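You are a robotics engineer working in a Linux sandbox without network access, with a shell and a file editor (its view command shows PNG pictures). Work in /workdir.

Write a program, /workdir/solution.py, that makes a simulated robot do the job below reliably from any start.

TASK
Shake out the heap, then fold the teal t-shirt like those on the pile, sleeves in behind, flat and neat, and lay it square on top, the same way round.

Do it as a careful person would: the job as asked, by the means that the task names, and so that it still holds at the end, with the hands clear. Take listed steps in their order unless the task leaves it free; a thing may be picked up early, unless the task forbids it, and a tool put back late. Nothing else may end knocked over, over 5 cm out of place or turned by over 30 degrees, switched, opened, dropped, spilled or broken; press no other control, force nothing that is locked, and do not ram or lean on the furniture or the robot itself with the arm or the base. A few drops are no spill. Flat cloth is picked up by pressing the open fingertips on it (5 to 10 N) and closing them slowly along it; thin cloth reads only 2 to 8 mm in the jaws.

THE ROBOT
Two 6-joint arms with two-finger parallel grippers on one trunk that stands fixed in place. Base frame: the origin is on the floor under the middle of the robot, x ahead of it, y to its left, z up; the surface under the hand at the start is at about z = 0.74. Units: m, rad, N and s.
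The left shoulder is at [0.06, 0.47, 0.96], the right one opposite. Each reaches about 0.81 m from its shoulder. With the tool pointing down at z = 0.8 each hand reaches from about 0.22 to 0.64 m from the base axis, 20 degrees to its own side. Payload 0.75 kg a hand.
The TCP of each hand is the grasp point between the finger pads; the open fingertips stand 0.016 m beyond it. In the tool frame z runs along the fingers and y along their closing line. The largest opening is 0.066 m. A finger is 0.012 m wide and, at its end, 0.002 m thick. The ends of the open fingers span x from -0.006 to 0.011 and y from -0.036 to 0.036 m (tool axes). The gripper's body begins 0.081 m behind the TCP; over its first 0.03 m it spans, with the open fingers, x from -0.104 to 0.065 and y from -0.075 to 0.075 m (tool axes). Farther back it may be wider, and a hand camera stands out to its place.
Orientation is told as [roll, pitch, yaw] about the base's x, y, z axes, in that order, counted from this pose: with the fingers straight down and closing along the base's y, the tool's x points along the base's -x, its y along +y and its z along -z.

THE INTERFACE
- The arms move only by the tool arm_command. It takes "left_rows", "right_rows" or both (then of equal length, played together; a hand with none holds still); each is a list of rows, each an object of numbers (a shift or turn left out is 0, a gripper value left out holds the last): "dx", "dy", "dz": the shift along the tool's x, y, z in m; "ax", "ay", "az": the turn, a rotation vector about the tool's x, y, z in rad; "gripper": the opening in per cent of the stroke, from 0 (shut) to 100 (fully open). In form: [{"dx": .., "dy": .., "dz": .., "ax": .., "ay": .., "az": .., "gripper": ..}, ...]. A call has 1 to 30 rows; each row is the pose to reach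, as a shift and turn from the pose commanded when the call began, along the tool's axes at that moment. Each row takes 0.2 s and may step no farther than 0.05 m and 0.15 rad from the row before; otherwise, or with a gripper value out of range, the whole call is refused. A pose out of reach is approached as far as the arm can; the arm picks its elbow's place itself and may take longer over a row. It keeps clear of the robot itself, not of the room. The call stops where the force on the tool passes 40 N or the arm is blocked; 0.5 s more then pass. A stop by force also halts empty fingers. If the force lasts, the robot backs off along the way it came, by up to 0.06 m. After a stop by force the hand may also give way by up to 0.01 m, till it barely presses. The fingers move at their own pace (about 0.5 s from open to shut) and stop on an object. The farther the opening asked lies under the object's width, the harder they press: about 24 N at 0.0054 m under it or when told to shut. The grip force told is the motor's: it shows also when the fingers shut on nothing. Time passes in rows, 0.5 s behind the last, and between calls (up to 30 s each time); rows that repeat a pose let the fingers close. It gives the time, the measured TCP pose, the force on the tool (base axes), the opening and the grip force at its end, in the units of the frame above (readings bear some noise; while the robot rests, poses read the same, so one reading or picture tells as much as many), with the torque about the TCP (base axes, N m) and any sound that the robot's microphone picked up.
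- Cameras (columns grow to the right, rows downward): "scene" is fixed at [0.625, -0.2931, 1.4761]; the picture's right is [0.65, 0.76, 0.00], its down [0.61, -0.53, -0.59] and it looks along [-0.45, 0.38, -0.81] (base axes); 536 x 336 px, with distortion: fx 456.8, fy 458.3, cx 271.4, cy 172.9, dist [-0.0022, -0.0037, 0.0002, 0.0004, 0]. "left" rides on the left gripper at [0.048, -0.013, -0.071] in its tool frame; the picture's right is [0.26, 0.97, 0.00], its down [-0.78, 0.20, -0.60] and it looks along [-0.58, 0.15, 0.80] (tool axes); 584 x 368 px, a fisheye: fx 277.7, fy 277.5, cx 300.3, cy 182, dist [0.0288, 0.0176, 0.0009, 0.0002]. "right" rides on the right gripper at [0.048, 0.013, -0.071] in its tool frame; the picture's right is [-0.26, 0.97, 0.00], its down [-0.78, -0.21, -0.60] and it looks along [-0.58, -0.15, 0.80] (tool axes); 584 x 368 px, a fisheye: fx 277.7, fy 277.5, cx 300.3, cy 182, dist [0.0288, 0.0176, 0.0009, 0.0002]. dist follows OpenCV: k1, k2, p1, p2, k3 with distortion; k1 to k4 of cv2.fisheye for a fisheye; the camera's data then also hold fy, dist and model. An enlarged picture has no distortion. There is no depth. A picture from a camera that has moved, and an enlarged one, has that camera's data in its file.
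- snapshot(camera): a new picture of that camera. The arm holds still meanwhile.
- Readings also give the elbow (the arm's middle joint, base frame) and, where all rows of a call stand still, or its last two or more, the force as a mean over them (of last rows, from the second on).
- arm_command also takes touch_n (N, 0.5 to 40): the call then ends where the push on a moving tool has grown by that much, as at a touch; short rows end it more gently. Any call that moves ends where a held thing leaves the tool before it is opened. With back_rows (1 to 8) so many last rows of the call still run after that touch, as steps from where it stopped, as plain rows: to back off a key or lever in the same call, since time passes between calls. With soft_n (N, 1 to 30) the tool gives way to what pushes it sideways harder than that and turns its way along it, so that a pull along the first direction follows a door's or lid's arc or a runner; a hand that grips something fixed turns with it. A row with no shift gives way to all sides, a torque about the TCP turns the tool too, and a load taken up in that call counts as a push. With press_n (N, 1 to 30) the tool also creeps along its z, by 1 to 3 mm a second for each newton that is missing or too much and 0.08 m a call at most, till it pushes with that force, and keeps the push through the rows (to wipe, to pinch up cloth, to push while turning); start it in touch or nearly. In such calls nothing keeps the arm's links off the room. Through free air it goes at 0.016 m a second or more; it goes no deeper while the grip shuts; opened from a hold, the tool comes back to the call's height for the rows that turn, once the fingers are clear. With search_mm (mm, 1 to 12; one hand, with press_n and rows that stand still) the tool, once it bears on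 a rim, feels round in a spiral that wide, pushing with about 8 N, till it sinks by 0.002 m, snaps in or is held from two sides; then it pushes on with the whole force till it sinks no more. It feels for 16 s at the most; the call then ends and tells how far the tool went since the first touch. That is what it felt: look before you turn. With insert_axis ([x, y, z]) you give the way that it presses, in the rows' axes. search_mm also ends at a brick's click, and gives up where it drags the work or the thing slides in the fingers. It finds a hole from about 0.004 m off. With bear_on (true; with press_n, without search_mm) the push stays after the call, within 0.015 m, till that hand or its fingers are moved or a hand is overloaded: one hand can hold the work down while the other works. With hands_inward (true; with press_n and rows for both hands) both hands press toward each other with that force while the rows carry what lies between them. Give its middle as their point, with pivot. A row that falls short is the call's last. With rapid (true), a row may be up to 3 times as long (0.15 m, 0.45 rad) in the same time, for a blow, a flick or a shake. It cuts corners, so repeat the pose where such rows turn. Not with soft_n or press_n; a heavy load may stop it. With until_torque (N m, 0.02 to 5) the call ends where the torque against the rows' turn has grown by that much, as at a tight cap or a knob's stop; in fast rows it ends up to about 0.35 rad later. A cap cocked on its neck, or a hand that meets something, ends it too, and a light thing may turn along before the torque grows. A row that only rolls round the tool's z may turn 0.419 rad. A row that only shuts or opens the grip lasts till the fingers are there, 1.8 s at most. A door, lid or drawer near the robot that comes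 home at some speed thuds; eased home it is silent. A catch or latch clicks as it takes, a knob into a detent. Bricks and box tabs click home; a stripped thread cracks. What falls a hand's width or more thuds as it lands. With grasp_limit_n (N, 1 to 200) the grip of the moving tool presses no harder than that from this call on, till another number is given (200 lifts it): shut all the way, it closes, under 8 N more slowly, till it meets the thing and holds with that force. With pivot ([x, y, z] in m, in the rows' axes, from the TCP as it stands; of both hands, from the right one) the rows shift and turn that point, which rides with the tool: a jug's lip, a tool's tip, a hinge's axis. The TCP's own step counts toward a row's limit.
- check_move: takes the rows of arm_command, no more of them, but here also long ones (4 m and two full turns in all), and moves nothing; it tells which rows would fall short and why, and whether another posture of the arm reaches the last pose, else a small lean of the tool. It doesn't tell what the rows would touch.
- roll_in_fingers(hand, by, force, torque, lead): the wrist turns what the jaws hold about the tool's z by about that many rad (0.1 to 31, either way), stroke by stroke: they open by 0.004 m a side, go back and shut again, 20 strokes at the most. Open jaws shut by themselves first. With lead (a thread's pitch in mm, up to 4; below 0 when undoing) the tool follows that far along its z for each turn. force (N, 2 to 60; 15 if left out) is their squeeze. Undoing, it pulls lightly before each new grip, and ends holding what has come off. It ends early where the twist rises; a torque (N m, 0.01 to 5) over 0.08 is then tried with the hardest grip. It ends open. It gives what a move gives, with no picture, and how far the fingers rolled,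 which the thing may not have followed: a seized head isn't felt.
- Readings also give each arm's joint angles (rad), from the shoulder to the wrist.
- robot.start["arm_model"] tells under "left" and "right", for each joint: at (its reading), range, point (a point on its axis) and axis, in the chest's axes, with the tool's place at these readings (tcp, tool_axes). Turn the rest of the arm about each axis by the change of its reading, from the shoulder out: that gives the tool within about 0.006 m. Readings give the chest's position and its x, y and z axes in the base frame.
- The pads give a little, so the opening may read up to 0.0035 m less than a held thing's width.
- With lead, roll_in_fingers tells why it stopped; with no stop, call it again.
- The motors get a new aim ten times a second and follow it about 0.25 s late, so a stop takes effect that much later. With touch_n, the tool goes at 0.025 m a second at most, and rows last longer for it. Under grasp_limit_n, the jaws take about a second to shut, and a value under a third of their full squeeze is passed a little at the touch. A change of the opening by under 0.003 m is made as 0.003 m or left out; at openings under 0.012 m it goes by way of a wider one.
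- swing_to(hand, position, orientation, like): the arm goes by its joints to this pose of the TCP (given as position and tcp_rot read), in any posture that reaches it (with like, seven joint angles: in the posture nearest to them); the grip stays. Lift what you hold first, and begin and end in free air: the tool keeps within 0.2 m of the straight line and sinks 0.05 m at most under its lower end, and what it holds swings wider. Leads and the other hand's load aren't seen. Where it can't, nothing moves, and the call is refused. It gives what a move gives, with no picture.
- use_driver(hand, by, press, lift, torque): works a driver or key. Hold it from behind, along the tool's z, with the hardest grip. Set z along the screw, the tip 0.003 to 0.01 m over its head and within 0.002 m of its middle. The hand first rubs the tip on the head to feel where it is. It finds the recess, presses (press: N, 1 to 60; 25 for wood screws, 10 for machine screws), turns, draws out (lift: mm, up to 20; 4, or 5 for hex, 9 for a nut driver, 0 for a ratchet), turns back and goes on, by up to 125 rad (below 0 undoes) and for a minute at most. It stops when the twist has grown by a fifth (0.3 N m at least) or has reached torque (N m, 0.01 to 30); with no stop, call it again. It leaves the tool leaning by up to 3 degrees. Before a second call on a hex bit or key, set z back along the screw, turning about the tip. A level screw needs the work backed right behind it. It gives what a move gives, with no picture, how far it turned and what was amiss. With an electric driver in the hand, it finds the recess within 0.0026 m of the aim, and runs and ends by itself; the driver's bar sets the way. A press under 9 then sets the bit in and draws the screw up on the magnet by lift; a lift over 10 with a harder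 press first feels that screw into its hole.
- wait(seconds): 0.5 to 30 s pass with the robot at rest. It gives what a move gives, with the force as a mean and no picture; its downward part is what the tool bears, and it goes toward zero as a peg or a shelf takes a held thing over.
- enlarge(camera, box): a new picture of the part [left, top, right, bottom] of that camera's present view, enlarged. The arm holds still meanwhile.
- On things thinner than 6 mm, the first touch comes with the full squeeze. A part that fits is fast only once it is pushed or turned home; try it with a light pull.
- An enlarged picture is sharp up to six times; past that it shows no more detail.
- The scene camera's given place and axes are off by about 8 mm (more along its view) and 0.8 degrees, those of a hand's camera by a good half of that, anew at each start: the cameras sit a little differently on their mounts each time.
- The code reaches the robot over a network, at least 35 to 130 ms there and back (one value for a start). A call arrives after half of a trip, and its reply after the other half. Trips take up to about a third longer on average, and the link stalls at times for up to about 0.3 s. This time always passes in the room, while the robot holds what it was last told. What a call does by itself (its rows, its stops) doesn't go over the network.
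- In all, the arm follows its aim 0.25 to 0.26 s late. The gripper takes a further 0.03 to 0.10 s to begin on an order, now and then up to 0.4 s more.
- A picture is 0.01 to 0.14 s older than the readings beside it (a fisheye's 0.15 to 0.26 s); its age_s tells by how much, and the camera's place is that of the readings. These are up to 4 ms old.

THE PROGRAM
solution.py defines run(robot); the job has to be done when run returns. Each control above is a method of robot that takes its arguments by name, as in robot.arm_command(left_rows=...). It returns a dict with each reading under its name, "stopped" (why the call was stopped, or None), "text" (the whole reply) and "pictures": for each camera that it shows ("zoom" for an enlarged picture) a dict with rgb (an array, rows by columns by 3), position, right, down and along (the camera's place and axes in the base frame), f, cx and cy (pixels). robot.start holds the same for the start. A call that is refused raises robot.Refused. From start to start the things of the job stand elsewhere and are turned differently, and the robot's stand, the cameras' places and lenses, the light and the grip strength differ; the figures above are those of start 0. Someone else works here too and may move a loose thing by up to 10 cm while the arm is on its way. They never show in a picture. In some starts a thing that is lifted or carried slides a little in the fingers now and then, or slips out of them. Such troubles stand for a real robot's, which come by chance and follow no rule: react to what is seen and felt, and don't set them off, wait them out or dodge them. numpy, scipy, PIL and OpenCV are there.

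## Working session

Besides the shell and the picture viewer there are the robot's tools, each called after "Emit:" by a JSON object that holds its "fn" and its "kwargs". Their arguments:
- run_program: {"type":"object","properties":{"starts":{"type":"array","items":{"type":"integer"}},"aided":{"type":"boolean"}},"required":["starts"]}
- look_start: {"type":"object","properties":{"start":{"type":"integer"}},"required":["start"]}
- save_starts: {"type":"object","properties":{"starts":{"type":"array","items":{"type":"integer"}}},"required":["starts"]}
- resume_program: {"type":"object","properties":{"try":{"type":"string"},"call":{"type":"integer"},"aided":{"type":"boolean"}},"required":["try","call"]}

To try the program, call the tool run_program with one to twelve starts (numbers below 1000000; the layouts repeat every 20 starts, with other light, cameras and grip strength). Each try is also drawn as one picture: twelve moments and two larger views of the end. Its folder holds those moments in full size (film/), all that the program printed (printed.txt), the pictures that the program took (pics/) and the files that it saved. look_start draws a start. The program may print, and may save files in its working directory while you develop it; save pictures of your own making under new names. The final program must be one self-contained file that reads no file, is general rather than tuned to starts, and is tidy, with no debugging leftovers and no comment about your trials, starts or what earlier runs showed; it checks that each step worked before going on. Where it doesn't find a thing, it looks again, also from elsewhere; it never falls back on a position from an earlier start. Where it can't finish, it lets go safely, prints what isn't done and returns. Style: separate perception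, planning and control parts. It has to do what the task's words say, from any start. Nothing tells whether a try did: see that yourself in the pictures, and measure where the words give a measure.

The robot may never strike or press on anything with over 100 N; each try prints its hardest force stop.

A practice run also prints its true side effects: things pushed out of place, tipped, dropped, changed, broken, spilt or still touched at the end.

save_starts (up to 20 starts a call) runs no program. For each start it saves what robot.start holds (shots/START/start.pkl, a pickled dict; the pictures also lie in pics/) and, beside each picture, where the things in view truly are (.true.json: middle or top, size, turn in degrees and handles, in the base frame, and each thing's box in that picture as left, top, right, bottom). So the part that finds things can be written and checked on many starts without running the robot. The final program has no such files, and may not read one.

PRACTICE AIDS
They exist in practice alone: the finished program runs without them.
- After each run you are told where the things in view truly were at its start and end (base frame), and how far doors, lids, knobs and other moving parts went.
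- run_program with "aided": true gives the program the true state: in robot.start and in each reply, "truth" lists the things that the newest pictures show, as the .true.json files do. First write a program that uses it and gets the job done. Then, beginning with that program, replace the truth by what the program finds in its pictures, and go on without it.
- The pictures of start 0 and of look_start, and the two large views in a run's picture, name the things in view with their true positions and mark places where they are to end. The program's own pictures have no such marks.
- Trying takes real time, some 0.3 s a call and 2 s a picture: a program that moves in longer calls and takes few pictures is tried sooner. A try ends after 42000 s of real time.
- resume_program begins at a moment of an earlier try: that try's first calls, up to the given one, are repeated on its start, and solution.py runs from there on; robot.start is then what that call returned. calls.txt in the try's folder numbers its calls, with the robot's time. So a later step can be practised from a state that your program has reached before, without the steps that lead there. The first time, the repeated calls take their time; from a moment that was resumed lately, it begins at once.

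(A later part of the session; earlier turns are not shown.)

```bash
cd /workdir && ls src old dev | head -150 && wc -l src/*.py && cat src/20_shirt.py
```

```text
dev:
after.py
all.py
att.py
b.sh
base0.py
cal1.py
cal_062_start142.pkl
cal_062_start143.pkl
cal_062_start147.pkl
cal_062_start148.pkl
cal_062_start149.pkl
cal_062_start150.pkl
cal_062_start152.pkl
cal_062_start153.pkl
cal_062_start154.pkl
cal_062_start155.pkl
cal_062_start156.pkl
cal_062_start159.pkl
cal_064_start160.pkl
cal_064_start161.pkl
cal_064_start163.pkl
cal_064_start164.pkl
cal_064_start165.pkl
cal_064_start166.pkl
cal_064_start169.pkl
cal_064_start170.pkl
cal_064_start171.pkl
cal_064_start177.pkl
cal_064_start178.pkl
cal_064_start179.pkl
chk.py
choose_cal.py
choose_views.py
drift.py
dry.py
e.py
e1.py
e37.py
e38.py
e43.py
end_062_142.png
end_062_143.png
end_062_147.png
end_062_148.png
end_062_149.png
end_062_150.png
end_062_152.png
end_062_153.png
end_062_154.png
end_062_155.png
end_062_156.png
end_062_159.png
end_064_160.png
end_064_161.png
end_064_163.png
end_064_164.png
end_064_165.png
end_064_169.png
end_064_170.png
end_064_171.png
end_064_177.png
ends.py
ex.sh
fin.py
fm.pkl
harness.py
hm.py
hm2.py
hm3.py
hmap.py
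hook.py
kin.py
land.py
ld.py
lib1.py
lk.py
measure.py
mock.py
mon.sh
mont.py
need.py
need2.py
need3.py
need4.py
need5.py
p37.py
p38.py
p43.py
pilebias.py
pilehist.py
pk.py
place.py
place2.py
q.py
rep.py
replay.py
rp_att.py
rp_carry.py
rp_pile.py
rp_rej.py
sag.py
seq.py
shear.py
sheet.py
show.sh
sides.py
sides2.py
st.py
strips.py
sum.sh
tilt.py
v35.py
v36.py
v51.py
v52.py
v53.py
v56.py
v57.py
v61.py
viz.py
widths.py
xs.py

old:
dev
src
v034
v035
v036
v047
v048
v050
v052
v055
v056
v057
v060
v061
v062
v062_solution.py
v063_solution.py

src:
10_kin.py
15_vision.py
20_shirt.py
30_plan.py
40_control.py
45_hands.py
   164 src/10_kin.py
   224 src/15_vision.py
   418 src/20_shirt.py
   522 src/30_plan.py
   221 src/40_control.py
   329 src/45_hands.py
   207 src/50_job.py
  2085 total


# ======================================================================================
# Perception: the pile and the shirt
# ======================================================================================

TABLE = Grid((0.15, 0.95), (-0.68, 0.56), 0.002)
SIDES = (1, -1)  # left and right of a heading


class Frame:
    """A place on the table with a heading. Its coordinates run ahead and to the left."""

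    def __init__(self, origin, angle):
        self.origin, self.angle = np.array(origin, float), float(wrap(angle))
        self.axes = np.array([direction(angle), normal(direction(angle))])

    def world(self, local):
        return self.origin + np.asarray(local, float) @ self.axes

    def local(self, world):
        return (np.asarray(world, float) - self.origin) @ self.axes.T


class Block(Frame):
    """A folded shirt or a pile of them, heading the way of its collar."""

    def __init__(self, origin, angle, length, width, height=0.0):
        super().__init__(origin, angle)
        self.length, self.width, self.height = length, width, height

    def corners(self, margin=0.0):
        half = np.array([self.length, self.width]) / 2 + margin
        return self.world(half * [[1, 1], [1, -1], [-1, -1], [-1, 1]])

    def placed(self, origin, turn=0.0):
        return Block(origin, self.angle + turn, self.length, self.width, self.height)

    def clearance(self, points):
        """How far the points lie outside the edges; negative inside."""
        beyond = np.abs(self.local(points)) - np.array([self.length, self.width]) / 2
        return np.linalg.norm(np.maximum(beyond, 0), axis=-1) + np.minimum(beyond.max(-1), 0)


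def resample(polyline, step):
    run = np.append(0, np.cumsum(np.linalg.norm(np.diff(polyline, axis=0), axis=1)))
    return np.stack([np.interp(np.arange(0, run[-1], step), run, column) for column in polyline.T], 1)


def teal_cells(views, grid, height):
    """The cells that are teal in every view that sees them, on a level above the table."""
    teal, seen = np.ones(grid.shape, bool), np.zeros(grid.shape, bool)
    for view in views:
        colours, detail = view.plan(grid, height)
        teal &= is_teal(cv2.GaussianBlur(colours, (0, 0), 1)) | (detail <= 0)
        seen |= detail > 0
    return teal & seen


def regions(grid, cells, smallest=0.008):
    """The connected regions of some size, with their holes filled, the largest first."""
    solid = grid.morph(ndimage.binary_fill_holes(grid.morph(cells, cv2.MORPH_CLOSE, 0.002)), cv2.MORPH_OPEN, 0.005)
    labels, count = ndimage.label(solid)
    found = [labels == label for label in range(1, count + 1)]
    return sorted((region for region in found if grid.area(region) > smallest), key=lambda r: -r.sum())


class Cloth:
    """A region of teal cloth with its outline, which runs anticlockwise, and its print."""

    STEP = 0.002

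    def __init__(self, grid, region, teal):
        self.grid, self.region = grid, region
        self.area, self.centre = grid.area(region), grid.xy[region].mean(0)
        rough = ndimage.gaussian_filter1d(grid.outline(region), 0.002 / grid.step, axis=0, mode="wrap")
        if cv2.contourArea(rough.astype(np.float32), oriented=True) < 0:
            rough = rough[::-1]
        self.outline = resample(np.vstack([rough, rough[:1]]), self.STEP)
        self.depth = grid.step * (ndimage.distance_transform_edt(region) - ndimage.distance_transform_edt(~region))
        self.printed = grid.xy[grid.morph(~teal & (self.depth > 0.006), cv2.MORPH_OPEN, 0.003)]
        self.print_area = len(self.printed) * grid.step ** 2

    def extreme(self, way):
        return self.outline[np.argmax(self.outline @ way)]

    def farthest_from(self, point):
        return self.outline[np.argmax(np.linalg.norm(self.outline - point, axis=1))]

    def edge_grip(self, point, inside=0.013, onward=0.0):
        """A place to pinch just inside the outline, so far on from where it passes nearest to the point."""
        index = np.argmin(np.linalg.norm(self.outline - point, axis=1)) + round(onward / self.STEP)
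        return self.inset(self.outline[index % len(self.outline)], inside)

    def fit(self, pattern, start):
        """The frame near the start in which the pattern follows the outline best."""
        values = least_squares(lambda v: self.gaps(Frame(v[:2], v[2]), pattern), [*start.origin, start.angle],
                               loss="cauchy", f_scale=0.008, x_scale=[1, 1, 5], max_nfev=25).x
        return Frame(values[:2], values[2])

    def gaps(self, frame, points):
        return self.grid.sample(self.depth, frame.world(points))

    def tips(self):
        """The corners that stand out of the outline, the sharpest first."""
        disc = self.grid.disc(0.035).astype(np.float32)
        cover = cv2.filter2D(self.region.astype(np.float32), -1, disc / disc.sum(), borderType=cv2.BORDER_CONSTANT)
        share = self.grid.sample(cover, self.outline)
        found = np.flatnonzero((share == ndimage.minimum_filter1d(share, 41, mode="wrap")) & (share < 0.44))
        return self.outline[found[np.argsort(share[found])]]

    def covers(self, polygon):
        """The share of the polygon that lies under the cloth."""
        within = self.grid.area(self.region & self.grid.fill(polygon))
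        return within / cv2.contourArea(polygon.astype(np.float32))

    def inset(self, point, distance):
        """The point moved from the outline into the cloth around it."""
        cells = self.grid.xy[self.region]
        near = cells[np.linalg.norm(cells - point, axis=1) < 0.04]
        return point + distance * unit(near.mean(0) - point)

    def as_block(self, collar_way):
        """The rectangle that the outline follows, heading as near to collar_way as it can."""
        centre, _, degrees = cv2.minAreaRect(self.outline.astype(np.float32) * 1000)
        angle = heading(collar_way) + wrap(np.radians(degrees) - heading(collar_way), np.pi / 2)
        start = [*np.array(centre) / 1000, angle, *np.ptp(Frame((0, 0), angle).local(self.outline), axis=0)]
        fit = least_squares(lambda v: Block(v[:2], *v[2:]).clearance(self.outline), start,
                            loss="cauchy", f_scale=0.005).x
        peaks = Frame(fit[:2], fit[2]).local(self.outline)[:, 0].max() - fit[3] / 2
        return Block(fit[:2] + direction(fit[2]) * peaks / 2, fit[2], fit[3] + peaks, fit[4])

    def edges(self, frame, start, end):
        """How far to the left of the frame's axis its two edges lie between two places along it."""
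        ahead, left = frame.local(self.grid.xy[self.region]).T
        slices = [left[np.abs(ahead - place) < 0.003] for place in np.linspace(start, end, 5)]
        slices = [part for part in slices if len(part)] or [np.zeros(1)]
        return {side: side * float(np.median([np.max(side * part) for part in slices])) for side in SIDES}


def height_of(views, point):
    """The height above the table at which two views agree on the markings about the point."""
    grid = Grid(point[0] + np.array([-0.05, 0.05]), point[1] + np.array([-0.05, 0.05]), 0.002)
    heights = np.arange(0.0, 0.13, 0.002)
    return float(heights[np.argmax([
        cv2.matchTemplate(*(view.plan(grid, height)[0] for view in views[:2]), cv2.TM_CCOEFF_NORMED)[0, 0]
        for height in heights])])


def find_pile(views, known=None):
    """The pile of folded shirts where it lies free, else None; with known, the one like it."""
    teal = teal_cells(views, TABLE, 0.03)
    found = []
    for region in regions(TABLE, teal, 0.02):
        cloth = Cloth(TABLE, region, teal)
        if cloth.print_area < 0.0008:
            continue
        pile = cloth.as_block(cloth.centre - cloth.printed.mean(0))
        misfit = np.percentile(np.abs(pile.clearance(cloth.outline)), 70)
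        if known is None and misfit < 0.01:
            pile.height = height_of(views, cloth.printed.mean(0))
            found.append((misfit, pile))
        elif misfit < 0.01 and max(abs(pile.length - known.length), abs(pile.width - known.width)) < 0.035:
            moved = known.placed(pile.origin, pile.angle - known.angle)
            found.append((np.linalg.norm(moved.origin - known.origin), moved))
    score, pile = min(found, key=lambda item: item[0], default=(np.inf, None))
    return pile if score < 0.15 else None


def find_cloth(views, grid, height, pile=None):
    """The largest region of teal cloth, beside the pile if that is given, or None."""
    teal = teal_cells(views, grid, height)
    found = regions(grid, teal & ~grid.fill(pile.corners(0.015)) if pile else teal)
    return Cloth(grid, found[0], teal) if found else None


# The flat shirt, from the middle between the collar's peaks: ahead is where the collar points.
NECKLINE = np.array([[-0.008, 0.0], [-0.007, 0.025], [-0.003, 0.044], [0.0, 0.052], [-0.016, 0.064]])
SHOULDER = np.array([[-0.016, 0.064], [-0.046, 0.132]])
ARMHOLE = np.array([[-0.052, 0.132], [-0.085, 0.128], [-0.122, 0.131], [-0.157, 0.142]])
BACK_COLLAR = np.array([[-0.022, 0.0], [-0.021, 0.025], [-0.017, 0.045]])
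FRONT_COLLAR = np.array([[-0.062, 0.0], [-0.058, 0.022], [-0.047, 0.042], [-0.03, 0.055]])
SIDE = np.array([[-0.22, 0.158], [-0.42, 0.155]])
HEM = np.array([[-0.43, 0.0], [-0.43, 0.135]])
CUFF = np.array([[-0.113, 0.234], [-0.191, 0.181]])
SLEEVE = np.vstack([[-0.075, 0.175], CUFF, [-0.175, 0.165]])
CHEST = np.array([-0.16, 0.0])
PRINT_AREA = 0.0049


def on_side(part, side):
    return np.asarray(part) * [1, side]


def both_sides(part, step):
    return np.vstack([resample(on_side(part, side), step) for side in SIDES])


class Stitching:
    """How much each spot of the cloth looks like a seam, for each way that it may run."""

    WAYS = 12

    def __init__(self, views, cloth, height=0.005):
        self.grid = cloth.grid
        inner = (cloth.depth > 0.003).astype(np.float32)
        rows, columns = self.grid.step * np.mgrid[-22:23, -22:23]
        strength = np.zeros((self.WAYS, *self.grid.shape), np.float32)
        for view in views:
            colours, detail = view.plan(self.grid, height)
            valid = inner * cv2.erode((is_teal(colours) & (detail > 0)).astype(np.uint8), np.ones((5, 5), np.uint8))
            if valid.sum() < 1000:
                continue
            shade = np.log(colours[..., 1:].sum(-1, dtype=np.float32) + 8)
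            mean = cv2.GaussianBlur(shade * valid, (0, 0), 2.5) / (cv2.GaussianBlur(valid, (0, 0), 2.5) + 1e-3)
            relief = np.clip(shade - mean, -0.05, 0.05) * valid
            waves = []
            for way in map(direction, np.arange(self.WAYS) * np.pi / self.WAYS):
                along, across = rows * way[0] + columns * way[1], columns * way[0] - rows * way[1]
                kernel = np.exp(-(along / 0.011) ** 2 - (across / 0.006) ** 2 + 2j * np.pi * across / 0.0055)
                waves.append(np.hypot(*(cv2.filter2D(relief, -1, part) for part in (kernel.real, kernel.imag))))
            strength = np.maximum(strength, waves / np.median(np.array(waves)[:, valid > 0]))
        self.seam = np.array([cv2.dilate(np.clip((s - 3) / 3, 0, 1), self.grid.disc(0.005)) for s in strength])

    def along(self, curves):
        """The share of each curve (its points along the last axis but one) that follows a seam."""
        steps = np.gradient(curves, axis=-2)
        ways = np.round(np.arctan2(steps[..., 1], steps[..., 0]) * self.WAYS / np.pi).astype(int) % self.WAYS
        cells = np.clip(np.round(self.grid.cells(curves)).astype(int), 0, np.array(self.grid.shape) - 1)
        return self.seam[ways, cells[..., 0], cells[..., 1]].mean(-1)


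def fit_pattern(pattern, pieces):
    """Lays the pattern on each piece: a function that carries other points along, turns, misfits."""
    model, data = pattern @ [1, 1j], pieces @ [1, 1j]
    middle, middles = model.mean(), data.mean(1, keepdims=True)
    turns = np.exp(1j * np.angle((data - middles) @ np.conj(model - middle)))[:, None]

    def carry(points):
        moved = middles + turns * (points @ [1, 1j] - middle)
        return np.stack([moved.real, moved.imag], -1)

    return carry, np.angle(turns[:, 0]), np.sqrt(np.mean(np.sum((carry(pattern) - pieces) ** 2, -1), 1))


class Yoke(Frame):
    """The stretch of the outline that looks most like the collar between both shoulders."""

    def __init__(self, cloth, stitching):
        outline, count = cloth.outline, len(cloth.outline)
        half = resample(np.vstack([NECKLINE, SHOULDER[1:]]), cloth.STEP)

        def fit(indices):
            pattern = half[np.abs(indices)] * np.stack([np.ones(len(indices)), np.sign(indices)], 1)
            return fit_pattern(pattern, outline[(np.arange(count)[:, None] + indices) % count])

        carry, angles, misfit = fit(np.arange(-40, 41))
        back, front = (np.mean([stitching.along(carry(resample(on_side(collar, side), 0.004))) for side in SIDES], 0)
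                       for collar in (BACK_COLLAR, FRONT_COLLAR))
        terms = {"neck": np.clip(1.5 - misfit / 0.004, -1, 1), "collar": np.maximum(back, front)}
        for side in SIDES:
            carry_side, side_angles, side_misfit = fit(side * np.arange(34, len(half)))
            armhole = resample(on_side(ARMHOLE, side), 0.004)
            terms["armhole", side] = np.max([stitching.along(carry_side(armhole + [0, shift] + np.outer(
                armhole[:, 0] - armhole[0, 0], [0, slant]))) for shift in (-0.016, -0.008, 0, 0.008)
                for slant in (-0.3, -0.15, 0, 0.15, 0.3)], 0)
            terms["shoulder", side] = -np.clip((wrap(side_angles - angles) / 0.7) ** 2
                                               + (side_misfit / 0.008) ** 2, 0, 0.7)
        scores = sum(terms.values())
        best = int(np.argmax(scores))
        super().__init__(carry(np.zeros((1, 2)))[best, 0], angles[best])
        self.score, self.terms = float(scores[best]), {name: values[best] for name, values in terms.items()}
        self.front_collar, self.back_collar = front[best], back[best]
        self.shoulders = [cloth.edge_grip(outline[(best + side * 68) % count]) for side in SIDES]


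class Flat(Frame):
    """The flat shirt's pattern laid over the cloth, and how well each of its edges is met."""

    PARTS = {"shoulders": np.vstack([NECKLINE, SHOULDER[1:]]), "sides": SIDE, "hem": HEM}

    def __init__(self, cloth, stitching, headings):
        parts = {name: both_sides(part, 0.01) for name, part in self.PARTS.items()}
        pattern = np.vstack(list(parts.values()))

        def seams(frame):
            return np.mean([max(stitching.along(frame.world(resample(on_side(ARMHOLE, side), 0.004) + [0, shift]))
                                for shift in (-0.016, -0.008, 0, 0.008, 0.016)) for side in SIDES])

        fits = [cloth.fit(pattern, Frame(cloth.centre + 0.21 * direction(angle), angle)) for angle in headings]
        best = max(fits, key=lambda f: np.mean(1 / (1 + (cloth.gaps(f, pattern) / 0.01) ** 2)) + 0.3 * seams(f))
        super().__init__(best.origin, best.angle)
        self.met = {name: float(np.mean(np.abs(cloth.gaps(best, points)) < 0.015)) for name, points in parts.items()}
        self.seams = float(seams(best))
        corners = [cloth.extreme(self.axes.T @ [-1, side]) for side in SIDES]
        self.hem_width = float(np.linalg.norm(corners[0] - corners[1]))
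        self.hem = [corner + self.axes.T @ [0.012, -0.015 * side] for corner, side in zip(corners, SIDES)]
        self.shoulders = [cloth.edge_grip(self.world([-0.04, 0.124 * side])) for side in SIDES]


def find_hem(cloth, stitching):
    """The two corners with a straight, stitched edge of the hem's length between them, or None."""
    def likeness(corners):
        line, across = np.linspace(*corners, 50)[5:-5], normal(unit(corners[1] - corners[0]))
        straight = np.mean(np.abs(cloth.grid.sample(cloth.depth, line)) < 0.02)
        stitched = max(stitching.along(line + shift * across) for shift in np.arange(-0.018, 0.019, 0.004))
        return straight + stitched - ((np.linalg.norm(corners[1] - corners[0]) - 0.3) / 0.08) ** 2

    best = max(itertools.combinations(cloth.tips(), 2), key=likeness, default=None)
    return [cloth.edge_grip(corner, 0.016) for corner in best] if best and likeness(best) > 0.55 else None


def follow_side(cloth, frame, side):
    """The flat shirt's frame as its unfolded side now shows it."""
    return cloth.fit(np.vstack([resample(on_side(part, side), 0.01) for part in Flat.PARTS.values()]), frame)


def follow_collar(cloth, frame):
    """The flat shirt's frame, turned about the hem to where the peaks of the collar now lie."""
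    pattern = both_sides(NECKLINE, 0.004)
    fits = [cloth.fit(pattern, Frame(frame.world([0, shift]), frame.angle)) for shift in np.linspace(-0.03, 0.03, 7)]
    ahead, left = min(fits, key=lambda fit: np.abs(cloth.gaps(fit, pattern)).mean()).local(cloth.outline).T
    neck = np.mean([cloth.outline[np.argmax(np.where(np.abs(left - 0.052 * side) < 0.018, ahead, -1))]
                    for side in SIDES], 0)
    if np.linalg.norm(neck - frame.origin) > 0.06:
        raise Trouble("the shirt has shifted")
    return Frame(neck, heading(neck - frame.world(HEM[0])))


class Shirt:
    """What one look tells of the unfolded shirt; laid_to is where its collar was laid to point, if it was."""

    def __init__(self, views, cloth, laid_to=None):
        stitching = Stitching(views, cloth)
        as_laid = laid_to is not None and cloth.area > 0.092
        self.cloth, self.yoke, self.hem_corners = cloth, Yoke(cloth, stitching), find_hem(cloth, stitching)
        self.flat = Flat(cloth, stitching, [laid_to] if as_laid else np.arange(12) * np.pi / 6)
        self.lies_flat = as_laid or (cloth.area > 0.105 and self.flat.met["sides"] > 0.7 and self.flat.seams > 0.3)
        self.shows_hem = self.lies_flat and 0.19 < self.flat.hem_width < 0.33
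        self.shows_yoke = cloth.area > 0.055 and self.yoke.score > 1.75
        self.frame = self.flat if self.lies_flat else self.yoke
        on_chest = np.sum(np.linalg.norm(cloth.printed - self.frame.world(CHEST), axis=1) < 0.07)
        self.face_up = on_chest * cloth.grid.step ** 2 > 0.0012 or (
            not self.lies_flat and self.yoke.front_collar > self.yoke.back_collar)

    def hem_is_straight(self):
        met = self.flat.met
        return self.shows_hem and self.flat.hem_width > 0.255 and min(met["hem"], met["sides"]) > 0.85

    def is_smooth(self, edges=0.85, shoulders=0.7):
        """Whether it lies face down with its collar out, its edges in place and no sleeve on its back."""
        met, yoke = self.flat.met, self.yoke
        flipped = any(self.sleeve_out(side) < 0.03 and yoke.terms["armhole", side] < 0.4 for side in SIDES)
        return (self.shows_hem and not self.face_up and self.flat.hem_width > 0.245 and not flipped
                and self.shows_yoke and np.linalg.norm(yoke.origin - self.flat.origin) < 0.035
                and min(met["sides"], met["hem"]) > edges and met["shoulders"] > shoulders)

    def sleeve_out(self, side):
        """The share of the sleeve's place that it fills."""
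        return self.cloth.covers(self.flat.world(on_side(SLEEVE, side)))


def creased_area(view, cloth, height):
    """How much of the cloth, away from its edges, lies in the narrow shadows of creases."""
    grid, colours = cloth.grid, view.plan(cloth.grid, height)[0]
    plain, well_inside = (grid.morph(is_teal(colours), cv2.MORPH_ERODE, margin) for margin in (0.004, 0.006))
    shade = plain * cv2.GaussianBlur(np.log(colours[..., 1:].sum(-1, dtype=np.float32) + 8), (0, 0), 1.5)
    shadow = cv2.morphologyEx(shade, cv2.MORPH_BLACKHAT, grid.disc(0.008))
    return grid.area(well_inside & (cloth.depth > 0.014) & (shadow > 0.15))


def showing_print(view, cloth, height):
    """The share of the print that the view shows; a pleat hides some of it."""
    printed = ~teal_cells([view], cloth.grid, height) & (cloth.depth > 0.012)
    return cloth.grid.area(cloth.grid.morph(printed, cv2.MORPH_OPEN, 0.002)) / PRINT_AREA


class Packet(Block):
    """The folded shirt as it shows from above, its edges at the given height."""

    def __init__(self, views, cloth, collar_way, height):
        block = cloth.as_block(collar_way)
        super().__init__(block.origin, block.angle, block.length, block.width, height)
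        self.cloth = cloth
        self.fill = cloth.area / (self.length * self.width)
        self.creases = np.mean([creased_area(view, cloth, height) for view in views])
        self.print_share = min(showing_print(view, cloth, height) for view in views)
        self.widest = float(np.ptp(self.local(cloth.outline)[:, 1]))
        self.sticks_out = float(self.clearance(cloth.outline).max())
        ahead, left = self.local(cloth.printed.mean(0)) if cloth.print_area > 0.001 else (np.inf, np.inf)
        self.over_print, self.print_offset = self.length / 2 - ahead, abs(left)
        collar = resample(np.vstack([on_side(FRONT_COLLAR, -1)[:0:-1], FRONT_COLLAR]), 0.004)
        places = np.mgrid[-0.008:0.029:0.004, -0.04:0.041:0.004].reshape(2, -1).T + [self.length / 2, 0]
        stitching = Stitching(views, cloth, height - 0.008)
        seams = np.max([stitching.along(self.world(collar * scale + places[:, None]))
                        for scale in itertools.product((1.0, 0.8), (1.0, 0.85))], 0)
        self.collar = float(seams.max())
        self.collar_offset = abs(places[seams > self.collar - 0.03, 1].mean())

    def overhang(self, pile):
        """How far its edges lie from those of the pile, at the most."""
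        return float(np.abs(pile.local(self.corners()) - pile.local(pile.corners(0.003))).max())

    def is_smooth(self, slack):
        return self.creases < 0.00025 + 0.03 * slack

    def faults(self, pile, slack, stacked=False):
        """How it differs from the shirts of the pile by more than is neat; slack widens each limit."""
        longer, wider = self.length - pile.length - 0.008, self.width - pile.width - 0.006
        found = {
            "it is not of the pile's size": max(abs(longer), abs(wider)) > 0.017 + slack / 2,
            "it is not smooth": not self.is_smooth(slack) or (stacked and self.print_share < 0.82),
            "it is not square": self.fill < 0.92 - 4 * slack,
            "a part of it sticks out": self.sticks_out > 0.012 + slack / 2 or self.widest > pile.width + 0.029 + slack,
            "its collar does not show on top": self.collar < 0.33 - 10 * slack or self.over_print < 0.12 - slack,
            "its front is off the middle": max(self.collar_offset, self.print_offset) > 0.018 + slack,
            "it does not lie square on the pile": stacked and self.overhang(pile) > 0.018 + slack}
        return [fault for fault, holds in found.items() if holds]
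```

```bash
cd /workdir && cat src/50_job.py src/45_hands.py
```

```text
# ======================================================================================
# The job
# ======================================================================================

class Job:
    ATTEMPTS = 8
    SLACK = 0.005  # how much of the tolerance the first attempt keeps in hand for the way onto the pile

    def __init__(self, robot):
        self.body = Body(robot)
        self.eyes, self.hands = Eyes(self.body), Hands(self.body)
        self.carried = False  # whether the shirt may lie on the pile
        self.forget()

    def forget(self):
        self.held = []  # where the hands last let the shirt go
        self.hangs = 0  # how often in a row it hung from one hand
        self.lays = []  # the holds of the two-handed lays tried since then
        self.last = None  # the lay that left the shirt as it lies
        self.pulls = 0  # how often its sleeves were drawn out since that lay

    def hang(self, cloth):
        points, hangs = plan_hang(cloth, self.held, self.eyes.pile), self.hangs
        self.forget()
        if not points:
            raise Trouble("the shirt is out of reach")
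        self.hands.take_tip(points, cloth.centre)
        self.held, self.hangs = [self.hands.hang_out()], hangs + 1

    def lay(self, lay, cloth):
        self.lays.append(lay.hold)
        self.hands.take(lay, cloth.centre)
        self.held, self.hangs, self.last, self.pulls = [], 0, None, 0
        self.hands.lay_out(lay)
        self.held, self.last = lay.left_at(), lay

    def open_further(self, shirt):
        """One more lay or shake, as the way the shirt lies allows."""
        lay = None
        if (self.hangs or self.lays) and len(self.lays) < 12:
            lay = plan_lay(shirt, self.eyes.pile, self.last, self.lays[-2:-1] == self.lays[-1:])
            if lay is None and self.hangs >= 2 and len(self.held) == 1:
                lay = plan_diagonal(shirt.cloth, self.held[0], self.eyes.pile)
        if lay and all(lay.grips.values()):
            self.lay(lay, shirt.cloth)
        else:
            self.hang(shirt.cloth)

    def draw_out_sleeves(self, shirt, sides):
        """Frees the sleeves that lie tucked under, then draws both cuffs apart."""
        self.pulls += 1
        cloth = shirt.cloth
        for side in sides:
            self.hands.roll(plan_trail(cloth, follow_side(cloth, shirt.flat, side), side, self.eyes.pile), cloth.centre)
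            cloth = self.eyes.look(0.006)[1]
        self.hands.pull([plan_pull(cloth, shirt.flat, side, self.eyes.pile) for side in SIDES], cloth.centre)

    def lies_smooth(self, shirt):
        if not (self.last and self.last.hold == "hem"):
            return False
        if self.pulls:
            return shirt.is_smooth(edges=0.7, shoulders=0.5)
        return shirt.is_smooth(edges=0.85 if self.lays.count("hem") < 3 else 0.7)

    def spread(self):
        """Shakes the shirt out and lays it face down, collar to the robot, sleeves out; gives the look at it."""
        for _ in range(40):
            shirt = Shirt(*self.eyes.look(), self.last and self.last.collar)
            tucked = [side for side in SIDES if shirt.sleeve_out(side) < (0.8 if self.pulls < 2 else 0.6)]
            with self.hands.or_let_go():
                if not self.lies_smooth(shirt) or (tucked and self.pulls >= 3):
                    self.open_further(shirt)
                elif tucked:
                    self.draw_out_sleeves(shirt, tucked)
                else:
                    return shirt
        raise Trouble("the shirt does not lie flat")

    def fold_sides(self, shirt):
        """Folds the flanks and then the sleeves onto the back; gives the strip that this leaves."""
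        cloth, frame = shirt.cloth, shirt.flat
        for side in SIDES:
            self.hands.roll(plan_flank(cloth, frame, side, self.eyes.pile), cloth.centre)
        for side in SIDES:
            cloth = self.eyes.look(0.008)[1]
            if side == SIDES[0]:
                frame = follow_collar(cloth, frame)
            self.hands.roll(plan_sleeve(cloth, frame, side, self.eyes.pile), cloth.centre)
        cloth = self.eyes.look(0.008)[1]
        return cloth, Strip(cloth, frame)

    def fold_in_half(self, cloth, strip):
        self.hands.halve(Halving(cloth, strip), cloth.centre)
        packet = self.eyes.look_at_packet(-strip.axes[0])
        for height in (0.027, 0.021):
            if not packet.is_smooth(-0.003):
                with self.hands.or_let_go():
                    self.hands.sweep(*plan_sweep(packet, height))
                packet = self.eyes.look_at_packet(-strip.axes[0])
        return packet

    def push(self, push):
        self.hands.push(push)
        self.eyes.presume(push.moved)

    def bring_pile_in_reach(self, packet):
        """Slides the pile to where both hands reach it; gives the last look at the folded shirt."""
        short = np.zeros(2)  # by how much the pushes so far fell short
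        for _ in range(7):
            push = plan_push(packet, self.eyes.pile)
            if push is None:
                return packet
            push.length += np.clip(short @ unit(push.shift), 0.0, 0.025)
            self.push(push)
            packet = self.eyes.look_at_packet(packet.axes[0])
            short += push.moved.origin - self.eyes.pile.origin
        raise Trouble("the pile is out of reach")

    def put_pile_back(self):
        """Slides the pile, with what lies on it, to where it was found; gives the last look at its top."""
        top = self.eyes.look_at_pile()
        for _ in range(4):
            pile, before = self.eyes.pile, top
            push = plan_push_back(pile, self.eyes.home)
            if push is None:
                break
            self.push(push)
            top = self.eyes.look_at_pile()
            if max(abs(top.length - before.length), abs(top.width - before.width)) < 0.03:
                self.eyes.presume(pile.placed(top.world(before.local(pile.origin)), top.angle - before.angle))
        return top

    def clamp(self, packet):
        for farther in (0.0, 0.013, 0.023):
            carry = Carry(packet, self.eyes.pile, farther)
            with contextlib.suppress(Trouble):
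                if self.hands.clamp(carry):
                    return carry
            self.hands.unclamp()
            packet = self.eyes.look_at_packet(packet.axes[0])
        raise Trouble("the folded shirt could not be taken up")

    def stack(self, packet):
        """Lays the folded shirt on the pile; gives the look at it there."""
        carry = self.clamp(self.bring_pile_in_reach(packet))
        self.carried = True
        self.hands.carry(carry)
        self.hands.pat(plan_pats(self.eyes.pile))
        return self.put_pile_back()

    def unstack(self):
        """Takes the shirt off the pile if it got there."""
        for distance in (0.07, 0.04, 0.0):
            self.carried = self.carried and not self.eyes.sees_shirt_beside_pile(distance)
            if not self.carried:
                return
            with self.hands.or_let_go():
                self.hands.take_off(self.eyes.look_at_pile())
        raise Trouble("the shirt could not be taken off the pile")

    def attempt(self, slack, last):
        """Folds the shirt and, if it is neat or this is the last attempt, stacks it; gives what is amiss."""
        self.unstack()
        self.forget()
        packet = self.fold_in_half(*self.fold_sides(self.spread()))
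        faults = packet.faults(self.eyes.pile, slack)
        if faults and not last:
            return faults
        return self.stack(packet).faults(self.eyes.pile, (slack + self.SLACK) / 2, stacked=True)

    def pile_is_astray(self):
        return bool(self.eyes.pile) and np.linalg.norm(self.eyes.pile.origin - self.eyes.home.origin) > 0.04

    def recover(self):
        self.hands.let_go()
        if self.pile_is_astray():
            with self.hands.or_let_go():
                self.put_pile_back()

    def do(self):
        """Does the job, from the start again where it turns out badly; gives what is amiss in the end."""
        if not (self.eyes.calibrate() or self.eyes.calibrate()):
            raise Trouble("the cameras could not be calibrated")
        for count in range(self.ATTEMPTS):
            try:
                faults = self.attempt(self.SLACK * min(count / 4, 1), count == self.ATTEMPTS - 1)
            except Trouble as trouble:
                faults = [str(trouble)]
                self.recover()
            if not faults:
                break
        return faults + ["the pile is not back in its place"] if self.pile_is_astray() else faults


def run(robot):
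    job = Job(robot)
    try:
        faults = job.do()
    except Trouble as trouble:
        job.hands.let_go()
        faults = [str(trouble)]
    if faults:
        print(f"Not done: folding the shirt neatly onto the pile ({'; '.join(faults)}).")
    else:
        print("The shirt lies folded on the pile.")


class Eyes:
    """Takes the pictures and keeps track of the pile."""

    POSTURES = np.array([
        [0.70, 0.32, 0.86, 0.10, 1.87, 0.66], [0.23, -0.34, 1.33, 0.37, 1.85, 1.88],
        [0.72, 0.50, 1.16, -0.44, 1.21, 2.50], [0.48, 0.62, 1.00, 0.69, 1.43, -0.11],
        [0.95, 0.30, 1.50, -0.46, 0.90, -0.78], [0.57, 0.27, 1.32, 0.00, 1.30, -2.31],
        [0.34, -0.09, 1.80, -0.38, 0.92, -2.00], [0.10, 0.00, 1.40, 0.00, 1.60, -0.60]])
    OVERLOOK = {"left": np.array([0.475, -0.158, 0.866, 0.736, 1.536, 2.192]),
                "right": np.array([0.672, -0.209, 0.859, 0.451, 1.609, 2.305])}

    def __init__(self, body):
        self.body, self.clear = body, {}
        self.pile = self.home = None  # the pile as it lies, and as it is to be left
        self.presumed = False  # whether it was pushed since it was last seen

    def calibrate(self):
        """Finds how the arms and their cameras truly stand, from views of the table; tells if that worked."""
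        body, views = self.body, []
        body.travel({hand: parked(hand) for hand in HANDS})
        for hand in HANDS:
            own = []
            for joints in [self.OVERLOOK[hand], *self.POSTURES]:
                body.travel({hand: LINKAGE[hand].forward(joints)}, rest=3)
                own.append(body.picture(hand))
            body.travel({hand: parked(hand)})
            self.clear[hand] = clear_of_fingers(own)
            for view in own:
                view.clear = self.clear[hand]
            views += own
        errors, agreeing = calibrate(views)
        for hand, arm in body.arms.items():
            arm.offsets, arm.mount = errors[hand]
            arm.goal = arm.pose()
        return agreeing > 0.6

    def overlook(self, swing=0.0):
        """Both hands rise for a view of the whole table."""
        self.body.travel({hand: LINKAGE[hand].forward(self.OVERLOOK[hand] + [swing, 0, 0, 0, 0, 0]) for hand in HANDS},
                         {hand: STROKE for hand in HANDS}, rest=2)
        views = [self.body.picture(hand) for hand in HANDS]
        for view in views:
            view.clear = self.clear[view.hand]
        return views

    def close_up(self, views, outline, height, pile=None):
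        """Enlarged views of what lies within the outline, and the cloth that they show."""
        low, high = outline.min(0) - 0.025, outline.max(0) + 0.025
        corners = np.array([above((x, y), height) for x in (low[0], high[0]) for y in (low[1], high[1])])
        enlarged = [self.body.picture(view.hand, view.box_around(corners)) for view in views]
        for close, wide in zip(enlarged, views):
            close.share_clear(wide)
        return enlarged, find_cloth(enlarged, Grid((low[0], high[0]), (low[1], high[1]), 0.001), height, pile)

    def presume(self, pile):
        self.pile, self.presumed = pile, True

    def track_pile(self, views):
        """Finds the pile; it belongs where it is first seen, or where someone else puts it."""
        if pile := find_pile(views, self.pile):
            if self.pile is None or (np.linalg.norm(pile.origin - self.pile.origin) > 0.05 and not self.presumed):
                self.home = pile
            self.pile, self.presumed = pile, False

    def look(self, height=0.004):
        """Close views of the shirt and the cloth in them; looks from elsewhere if it doesn't show."""
        for swing in (0.0, 0.25, -0.25):
            views = self.overlook(swing)
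            self.track_pile(views)
            rough = self.pile and find_cloth(views, TABLE, height, self.pile)
            if rough:
                views, cloth = self.close_up(views, rough.outline, height, self.pile)
                if cloth:
                    return views, cloth
        raise Trouble("the shirt or the pile is not to be seen")

    def sees_shirt_beside_pile(self, distance):
        cloth = find_cloth(self.overlook(), TABLE, 0.015, self.pile)
        return bool(cloth) and self.pile.clearance(cloth.centre) > distance

    def look_at_packet(self, collar_way):
        """The folded shirt as it lies on the table."""
        return Packet(*self.look(0.02), collar_way, 0.02)

    def look_at_pile(self):
        """The shirt as it lies on the pile."""
        height = self.pile.height + 0.022
        for swing in (0.0, 0.25, -0.25):
            views, cloth = self.close_up(self.overlook(swing), self.pile.corners(0.05), height)
            if cloth:
                return Packet(views, cloth, self.pile.axes[0], height)
        raise Trouble("the pile is not to be seen")


class Hands:
    """Handles cloth."""

    SQUEEZE, PRESS = 25, 8.0  # N
    OPENING = 0.033  # before a pinch
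    EMPTY = 0.0007  # jaws that read less hold nothing
    THIN = 0.0052  # jaws that read less hold a single tip of the shirt
    LAYERS = 0.0043  # jaws that read more hold all layers of a folded side

    def __init__(self, body):
        self.body = body

    def empty(self, hands):
        return [hand for hand in hands if self.body.arms[hand].width < self.EMPTY]

    def check_held(self, hands):
        if self.empty(hands):
            raise Trouble("the cloth is not in the fingers")

    def touch_down(self, grips, thickness):
        """Lowers the fingertips at their (point, axes) till each bears on the cloth with some newtons."""
        gives = {hand: LINKAGE[hand].give(point) for hand, (point, _) in grips.items()}
        heights = {hand: thickness - 5 * give for hand, give in gives.items()}
        for _ in range(4):
            self.body.move({hand: [(above(grips[hand][0], height), grips[hand][1])]
                            for hand, height in heights.items()}, 0.15)
            missing = {hand: self.PRESS - self.body.arms[hand].force[2] for hand in heights}
            heights = {hand: height - min(0.001 + missing[hand] * gives[hand], 0.009)
                       for hand, height in heights.items() if missing[hand] > 3.5}
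            if not heights:
                return

    def pinch(self, grips, middle, thickness=0.003, opening=OPENING):
        """Presses the open fingertips on the cloth and shuts them slowly; a hand that misses tries again, wider."""
        for wider in (0.0, 0.01, 0.017):
            self.body.travel({hand: (above(point, 0.055 + thickness), axes) for hand, (point, axes) in grips.items()},
                             {hand: opening + wider for hand in grips})
            self.touch_down(grips, thickness)
            self.body.grip(grips, 0.0, grasp_limit_n=self.SQUEEZE)
            grips = {hand: (grips[hand][0] + 0.008 * unit(middle - grips[hand][0]), grips[hand][1])
                     for hand in self.empty(grips)}
            if not grips:
                return
        raise Trouble("the cloth could not be pinched")

    def open_on_table(self, hands):
        """Undoes a pinch: the fingertips open along the table and smooth out the pleat."""
        poses = {hand: self.body.arms[hand].goal for hand in hands}
        self.body.play_gripping({hand: [(tip - 0.0011 * UP * (row % 2), axes) for row in range(1, 5)]
                                 for hand, (tip, axes) in poses.items()}, np.linspace(0.01, self.OPENING + 0.003, 4))
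        self.body.move({hand: [(above(tip, 0.08), axes)] for hand, (tip, axes) in poses.items()})

    def set_down(self, grips):
        self.touch_down(grips, 0.002)
        self.open_on_table(grips)

    def shake(self, hands, stroke, times):
        poses = {}
        for hand in hands:
            tip, axes = self.body.arms[hand].goal
            poses[hand] = [LINKAGE[hand].ease(tip - UP * drop, axes) for drop in [stroke, stroke, 0, 0] * times]
        self.body.play(poses, rapid=True)

    def stretch(self, most):
        """Draws the hands apart till the cloth between them is taut; gives their distance."""
        arms = self.body.arms
        apart = unit((arms["left"].goal[0] - arms["right"].goal[0]) * [1, 1, 0])
        self.body.play({hand: [(arm.goal[0] + 0.008 * OUTER[hand] * apart, arm.goal[1])] * 2
                        for hand, arm in arms.items()})
        self.body.send({hand: [row_between(arm.command, (arm.command[0] + OUTER[hand] * apart * way, arm.command[1]))
                               for way in np.linspace(0, most / 2, 5)[1:]] for hand, arm in arms.items()}, touch_n=4)
        for arm in arms.values():
            arm.guess_command()
        self.check_held(HANDS)
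        return float(np.linalg.norm(arms["left"].tip() - arms["right"].tip()))

    def take_tip(self, points, middle):
        """The right hand pinches the first of the points where the cloth is thin, else the last."""
        for point in points:
            self.pinch({"right": (point, pinch_pose("right", point, outward("right", point))[1])}, middle, 0.005)
            if self.body.arms["right"].width < self.THIN or point is points[-1]:
                return
            self.open_on_table(["right"])

    def hang_out(self):
        """The right hand lifts what it holds, shakes it and draws it out long; gives where it lets go."""
        def pose(x, y, height):
            return above((x, y), height), tool_axes(outward("right", (x, y)))

        start, end = self.body.arms["right"].goal[0][:2], np.array([0.42, -0.505])
        self.body.move({"right": [pose(*(start + [0.42, -0.1]) / 2, 0.3), pose(0.42, -0.1, 0.66)]}, 0.4)
        self.shake(["right"], 0.1, 2)
        self.check_held(["right"])
        self.body.move({"right": [pose(0.42, 0.0, 0.56), pose(0.42, -0.28, 0.23), pose(0.42, -0.5, 0.025)]}, 0.3)
        self.set_down({"right": (end, pose(*end, 0)[1])})
        return end

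    def take(self, lay, middle):
        self.pinch({hand: (point, lay.grips[hand][1]) for hand, point in lay.points.items()}, middle)

    def lay_out(self, lay):
        """Both hands lift what they hold, stretch and shake it and lay it out."""
        def follow(waypoints, speed, rest=0):
            self.body.move({hand: [poses[hand] for poses in waypoints] for hand in HANDS}, speed, rest=rest)

        lay.span = min(lay.span, 0.42 if lay.hold == "ends" else 0.23)
        follow(lay.lift(), 0.35, rest=1)
        lay.span = min(self.stretch(min(SPANS[lay.hold] - lay.span - 0.008, 0.1)) - 0.005, SPANS[lay.hold])
        self.shake(HANDS, 0.07, 1 if lay.hold == "hem" else 2)
        follow(lay.descent(), 0.3)
        self.check_held(HANDS)
        self.set_down(lay.landing())

    def lead(self, strokes, middle):
        self.pinch({stroke.hand: (stroke.start, stroke.axes[0]) for stroke in strokes}, middle)
        self.body.move({stroke.hand: stroke.over() for stroke in strokes}, 0.15, rest=1)
        self.check_held([stroke.hand for stroke in strokes])

    def pull(self, strokes, middle):
        self.lead(strokes, middle)
        self.set_down({stroke.hand: (stroke.end, stroke.axes[1]) for stroke in strokes})

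    def roll(self, stroke, middle):
        hand = stroke.hand
        self.lead([stroke], middle)
        self.body.move({hand: stroke.off()}, 0.08, {hand: 0.025})
        self.body.travel({hand: (above((0.4, 0.3 * OUTER[hand]), 0.21), tool_axes(0.0))})

    def halve(self, halving, middle):
        self.body.travel(halving.approach())
        self.pinch(halving.grips(), middle, 0.011, halving.OPENING)
        self.body.move(halving.up(), 0.15, rest=1)
        self.body.move(halving.over(), 0.15, rest=1)
        self.check_held(HANDS)
        self.body.move(halving.off(), 0.08, {hand: 0.025 for hand in HANDS})
        self.body.travel(halving.away())

    def sweep(self, hand, poses):
        self.body.travel({hand: poses[0]}, {hand: STROKE})
        self.body.move({hand: poses[1:-1]}, 0.1)
        self.body.move({hand: poses[-1:]})

    def clamp(self, carry):
        """Slides the lower fingers under the folded shirt's sides and shuts the jaws; tells if all layers are in."""
        wide, arms = carry.OPENING, self.body.arms
        beside = {hand: carry.jaws(hand, carry.RUN_UP, 0.0, wide) for hand in HANDS}
        self.body.travel({hand: (tip + 0.07 * UP, axes) for hand, (tip, axes) in beside.items()},
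                         {hand: wide for hand in HANDS})
        self.touch_down({hand: (tip[:2], axes) for hand, (tip, axes) in beside.items()}, 0.018)
        levels = {}  # where each lower finger only just bears on the table
        for hand, (tip, _) in beside.items():
            relief = 0.55 * LINKAGE[hand].give(tip[:2]) * max(0.0, arms[hand].force[2] - 3.5)
            levels[hand] = arms[hand].goal[0][2] - tip[2] + relief
        self.body.move({hand: [carry.jaws(hand, short, levels[hand], wide) for short in (0.05, 0.018)]
                        for hand in HANDS}, 0.1)
        widths = [0.045, 0.036, 0.028, 0.02, 0.012, 0.0]
        self.body.play_gripping({hand: carry.closing(hand, levels[hand], widths) for hand in HANDS}, widths)
        if max(arm.width for arm in arms.values()) > 0.01:
            self.body.grip(HANDS, 0.0)
        return all(self.LAYERS < arm.width < 0.015 for arm in arms.values())

    def unclamp(self):
        self.body.move({hand: withdrawal(*arm.goal) for hand, arm in self.body.arms.items()}, 0.08,
                       {hand: 0.035 for hand in HANDS})

    def carry(self, carry):
        self.body.move(carry.lift(), 0.15)
        self.body.move(carry.across(), 0.15, rest=3)
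        self.check_held(HANDS)
        self.body.move(carry.descent(), 0.1, rest=1)
        self.unclamp()

    def pat(self, pats):
        self.body.travel({"left": pats[0][0], "right": parked("right")}, {"left": 0.026})
        for (last, _), (over, pressing) in zip(pats[:1] + pats, pats):
            self.body.move({"left": [last, over, pressing]})
        self.body.move({"left": [over]})

    def take_off(self, packet):
        """The left hand lifts the shirt straight off the pile and lets it down on the table."""
        grip = pinch_pose("left", packet.origin, outward("left", packet.origin))
        if grip is None:
            raise Trouble("the pile is out of reach")
        self.pinch({"left": (packet.origin, grip[1])}, packet.origin, packet.height)
        self.body.move({"left": [(above(packet.origin, 0.5), None)]}, 0.15)
        far, end = np.array([0.4, -0.16]), np.array([0.42, -0.03])
        axes = tool_axes(outward("left", end))
        self.body.move({"left": [(above(far, 0.42), axes), (above(far, 0.2), axes), (above(end, 0.06), axes)]})
        self.body.move({"left": [(above(end, height), axes) for height in (0.05, 0.2)]}, 0.1, {"left": STROKE})

    def push(self, push):
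        """Pushes in short steps, with the fingertips kept just over the table."""
        hand, arm, level = push.hand, self.body.arms[push.hand], push.HEIGHT + 0.004
        self.body.travel({hand: push.pose(0.0, 0.14)}, {hand: STROKE})
        for start in (0.0, -0.015, -0.03):
            self.body.move({hand: [push.pose(start, height) for height in (0.08, level)]}, 0.15)
            if arm.force[2] < self.PRESS:
                break
            self.body.move({hand: [push.pose(start, 0.08)]}, 0.15)
        else:
            raise Trouble("the fingers do not get down beside the pile")
        for run in np.linspace(start, push.length, 2 + int((push.length - start) / 0.03)):
            level -= np.clip(arm.tip()[2] - TABLE_Z - push.HEIGHT, -0.008, 0.012 * (arm.force[2] < self.PRESS))
            self.body.move({hand: [push.pose(run, level)]}, 0.07)
        self.body.move({hand: [push.pose(push.length - 0.02, 0.02), push.pose(push.length - 0.04, 0.14)]})

    @contextlib.contextmanager
    def or_let_go(self):
        """If the step within runs into trouble, the hands let go and the work goes on."""
        try:
            yield
        except Trouble:
            self.let_go()

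    def let_go(self):
        """Lowers whatever is held to the table, opens the fingers and lifts them clear."""
        arms = self.body.arms
        for arm in arms.values():
            arm.guess_command()
        holding = [hand for hand, arm in arms.items()
                   if self.EMPTY < arm.width < 0.02 and arm.tip()[2] > TABLE_Z + 0.12]
        if holding:
            middle = np.mean([arms[hand].tip() for hand in holding], 0)
            shift = above((0.45, -0.12), 0.1) - middle
            with contextlib.suppress(Trouble):
                for idle in set(HANDS) - set(holding):
                    self.body.grip([idle], STROKE)
                    self.body.travel({idle: parked(idle)})
                self.body.move({hand: [(arms[hand].tip() + shift, None)] for hand in holding})
        with contextlib.suppress(Trouble):
            self.body.grip(HANDS, 0.04)
            self.body.bend_elbows()
            self.body.move({hand: [(arm.tip() + 0.08 * UP, None)] for hand, arm in arms.items()})
```

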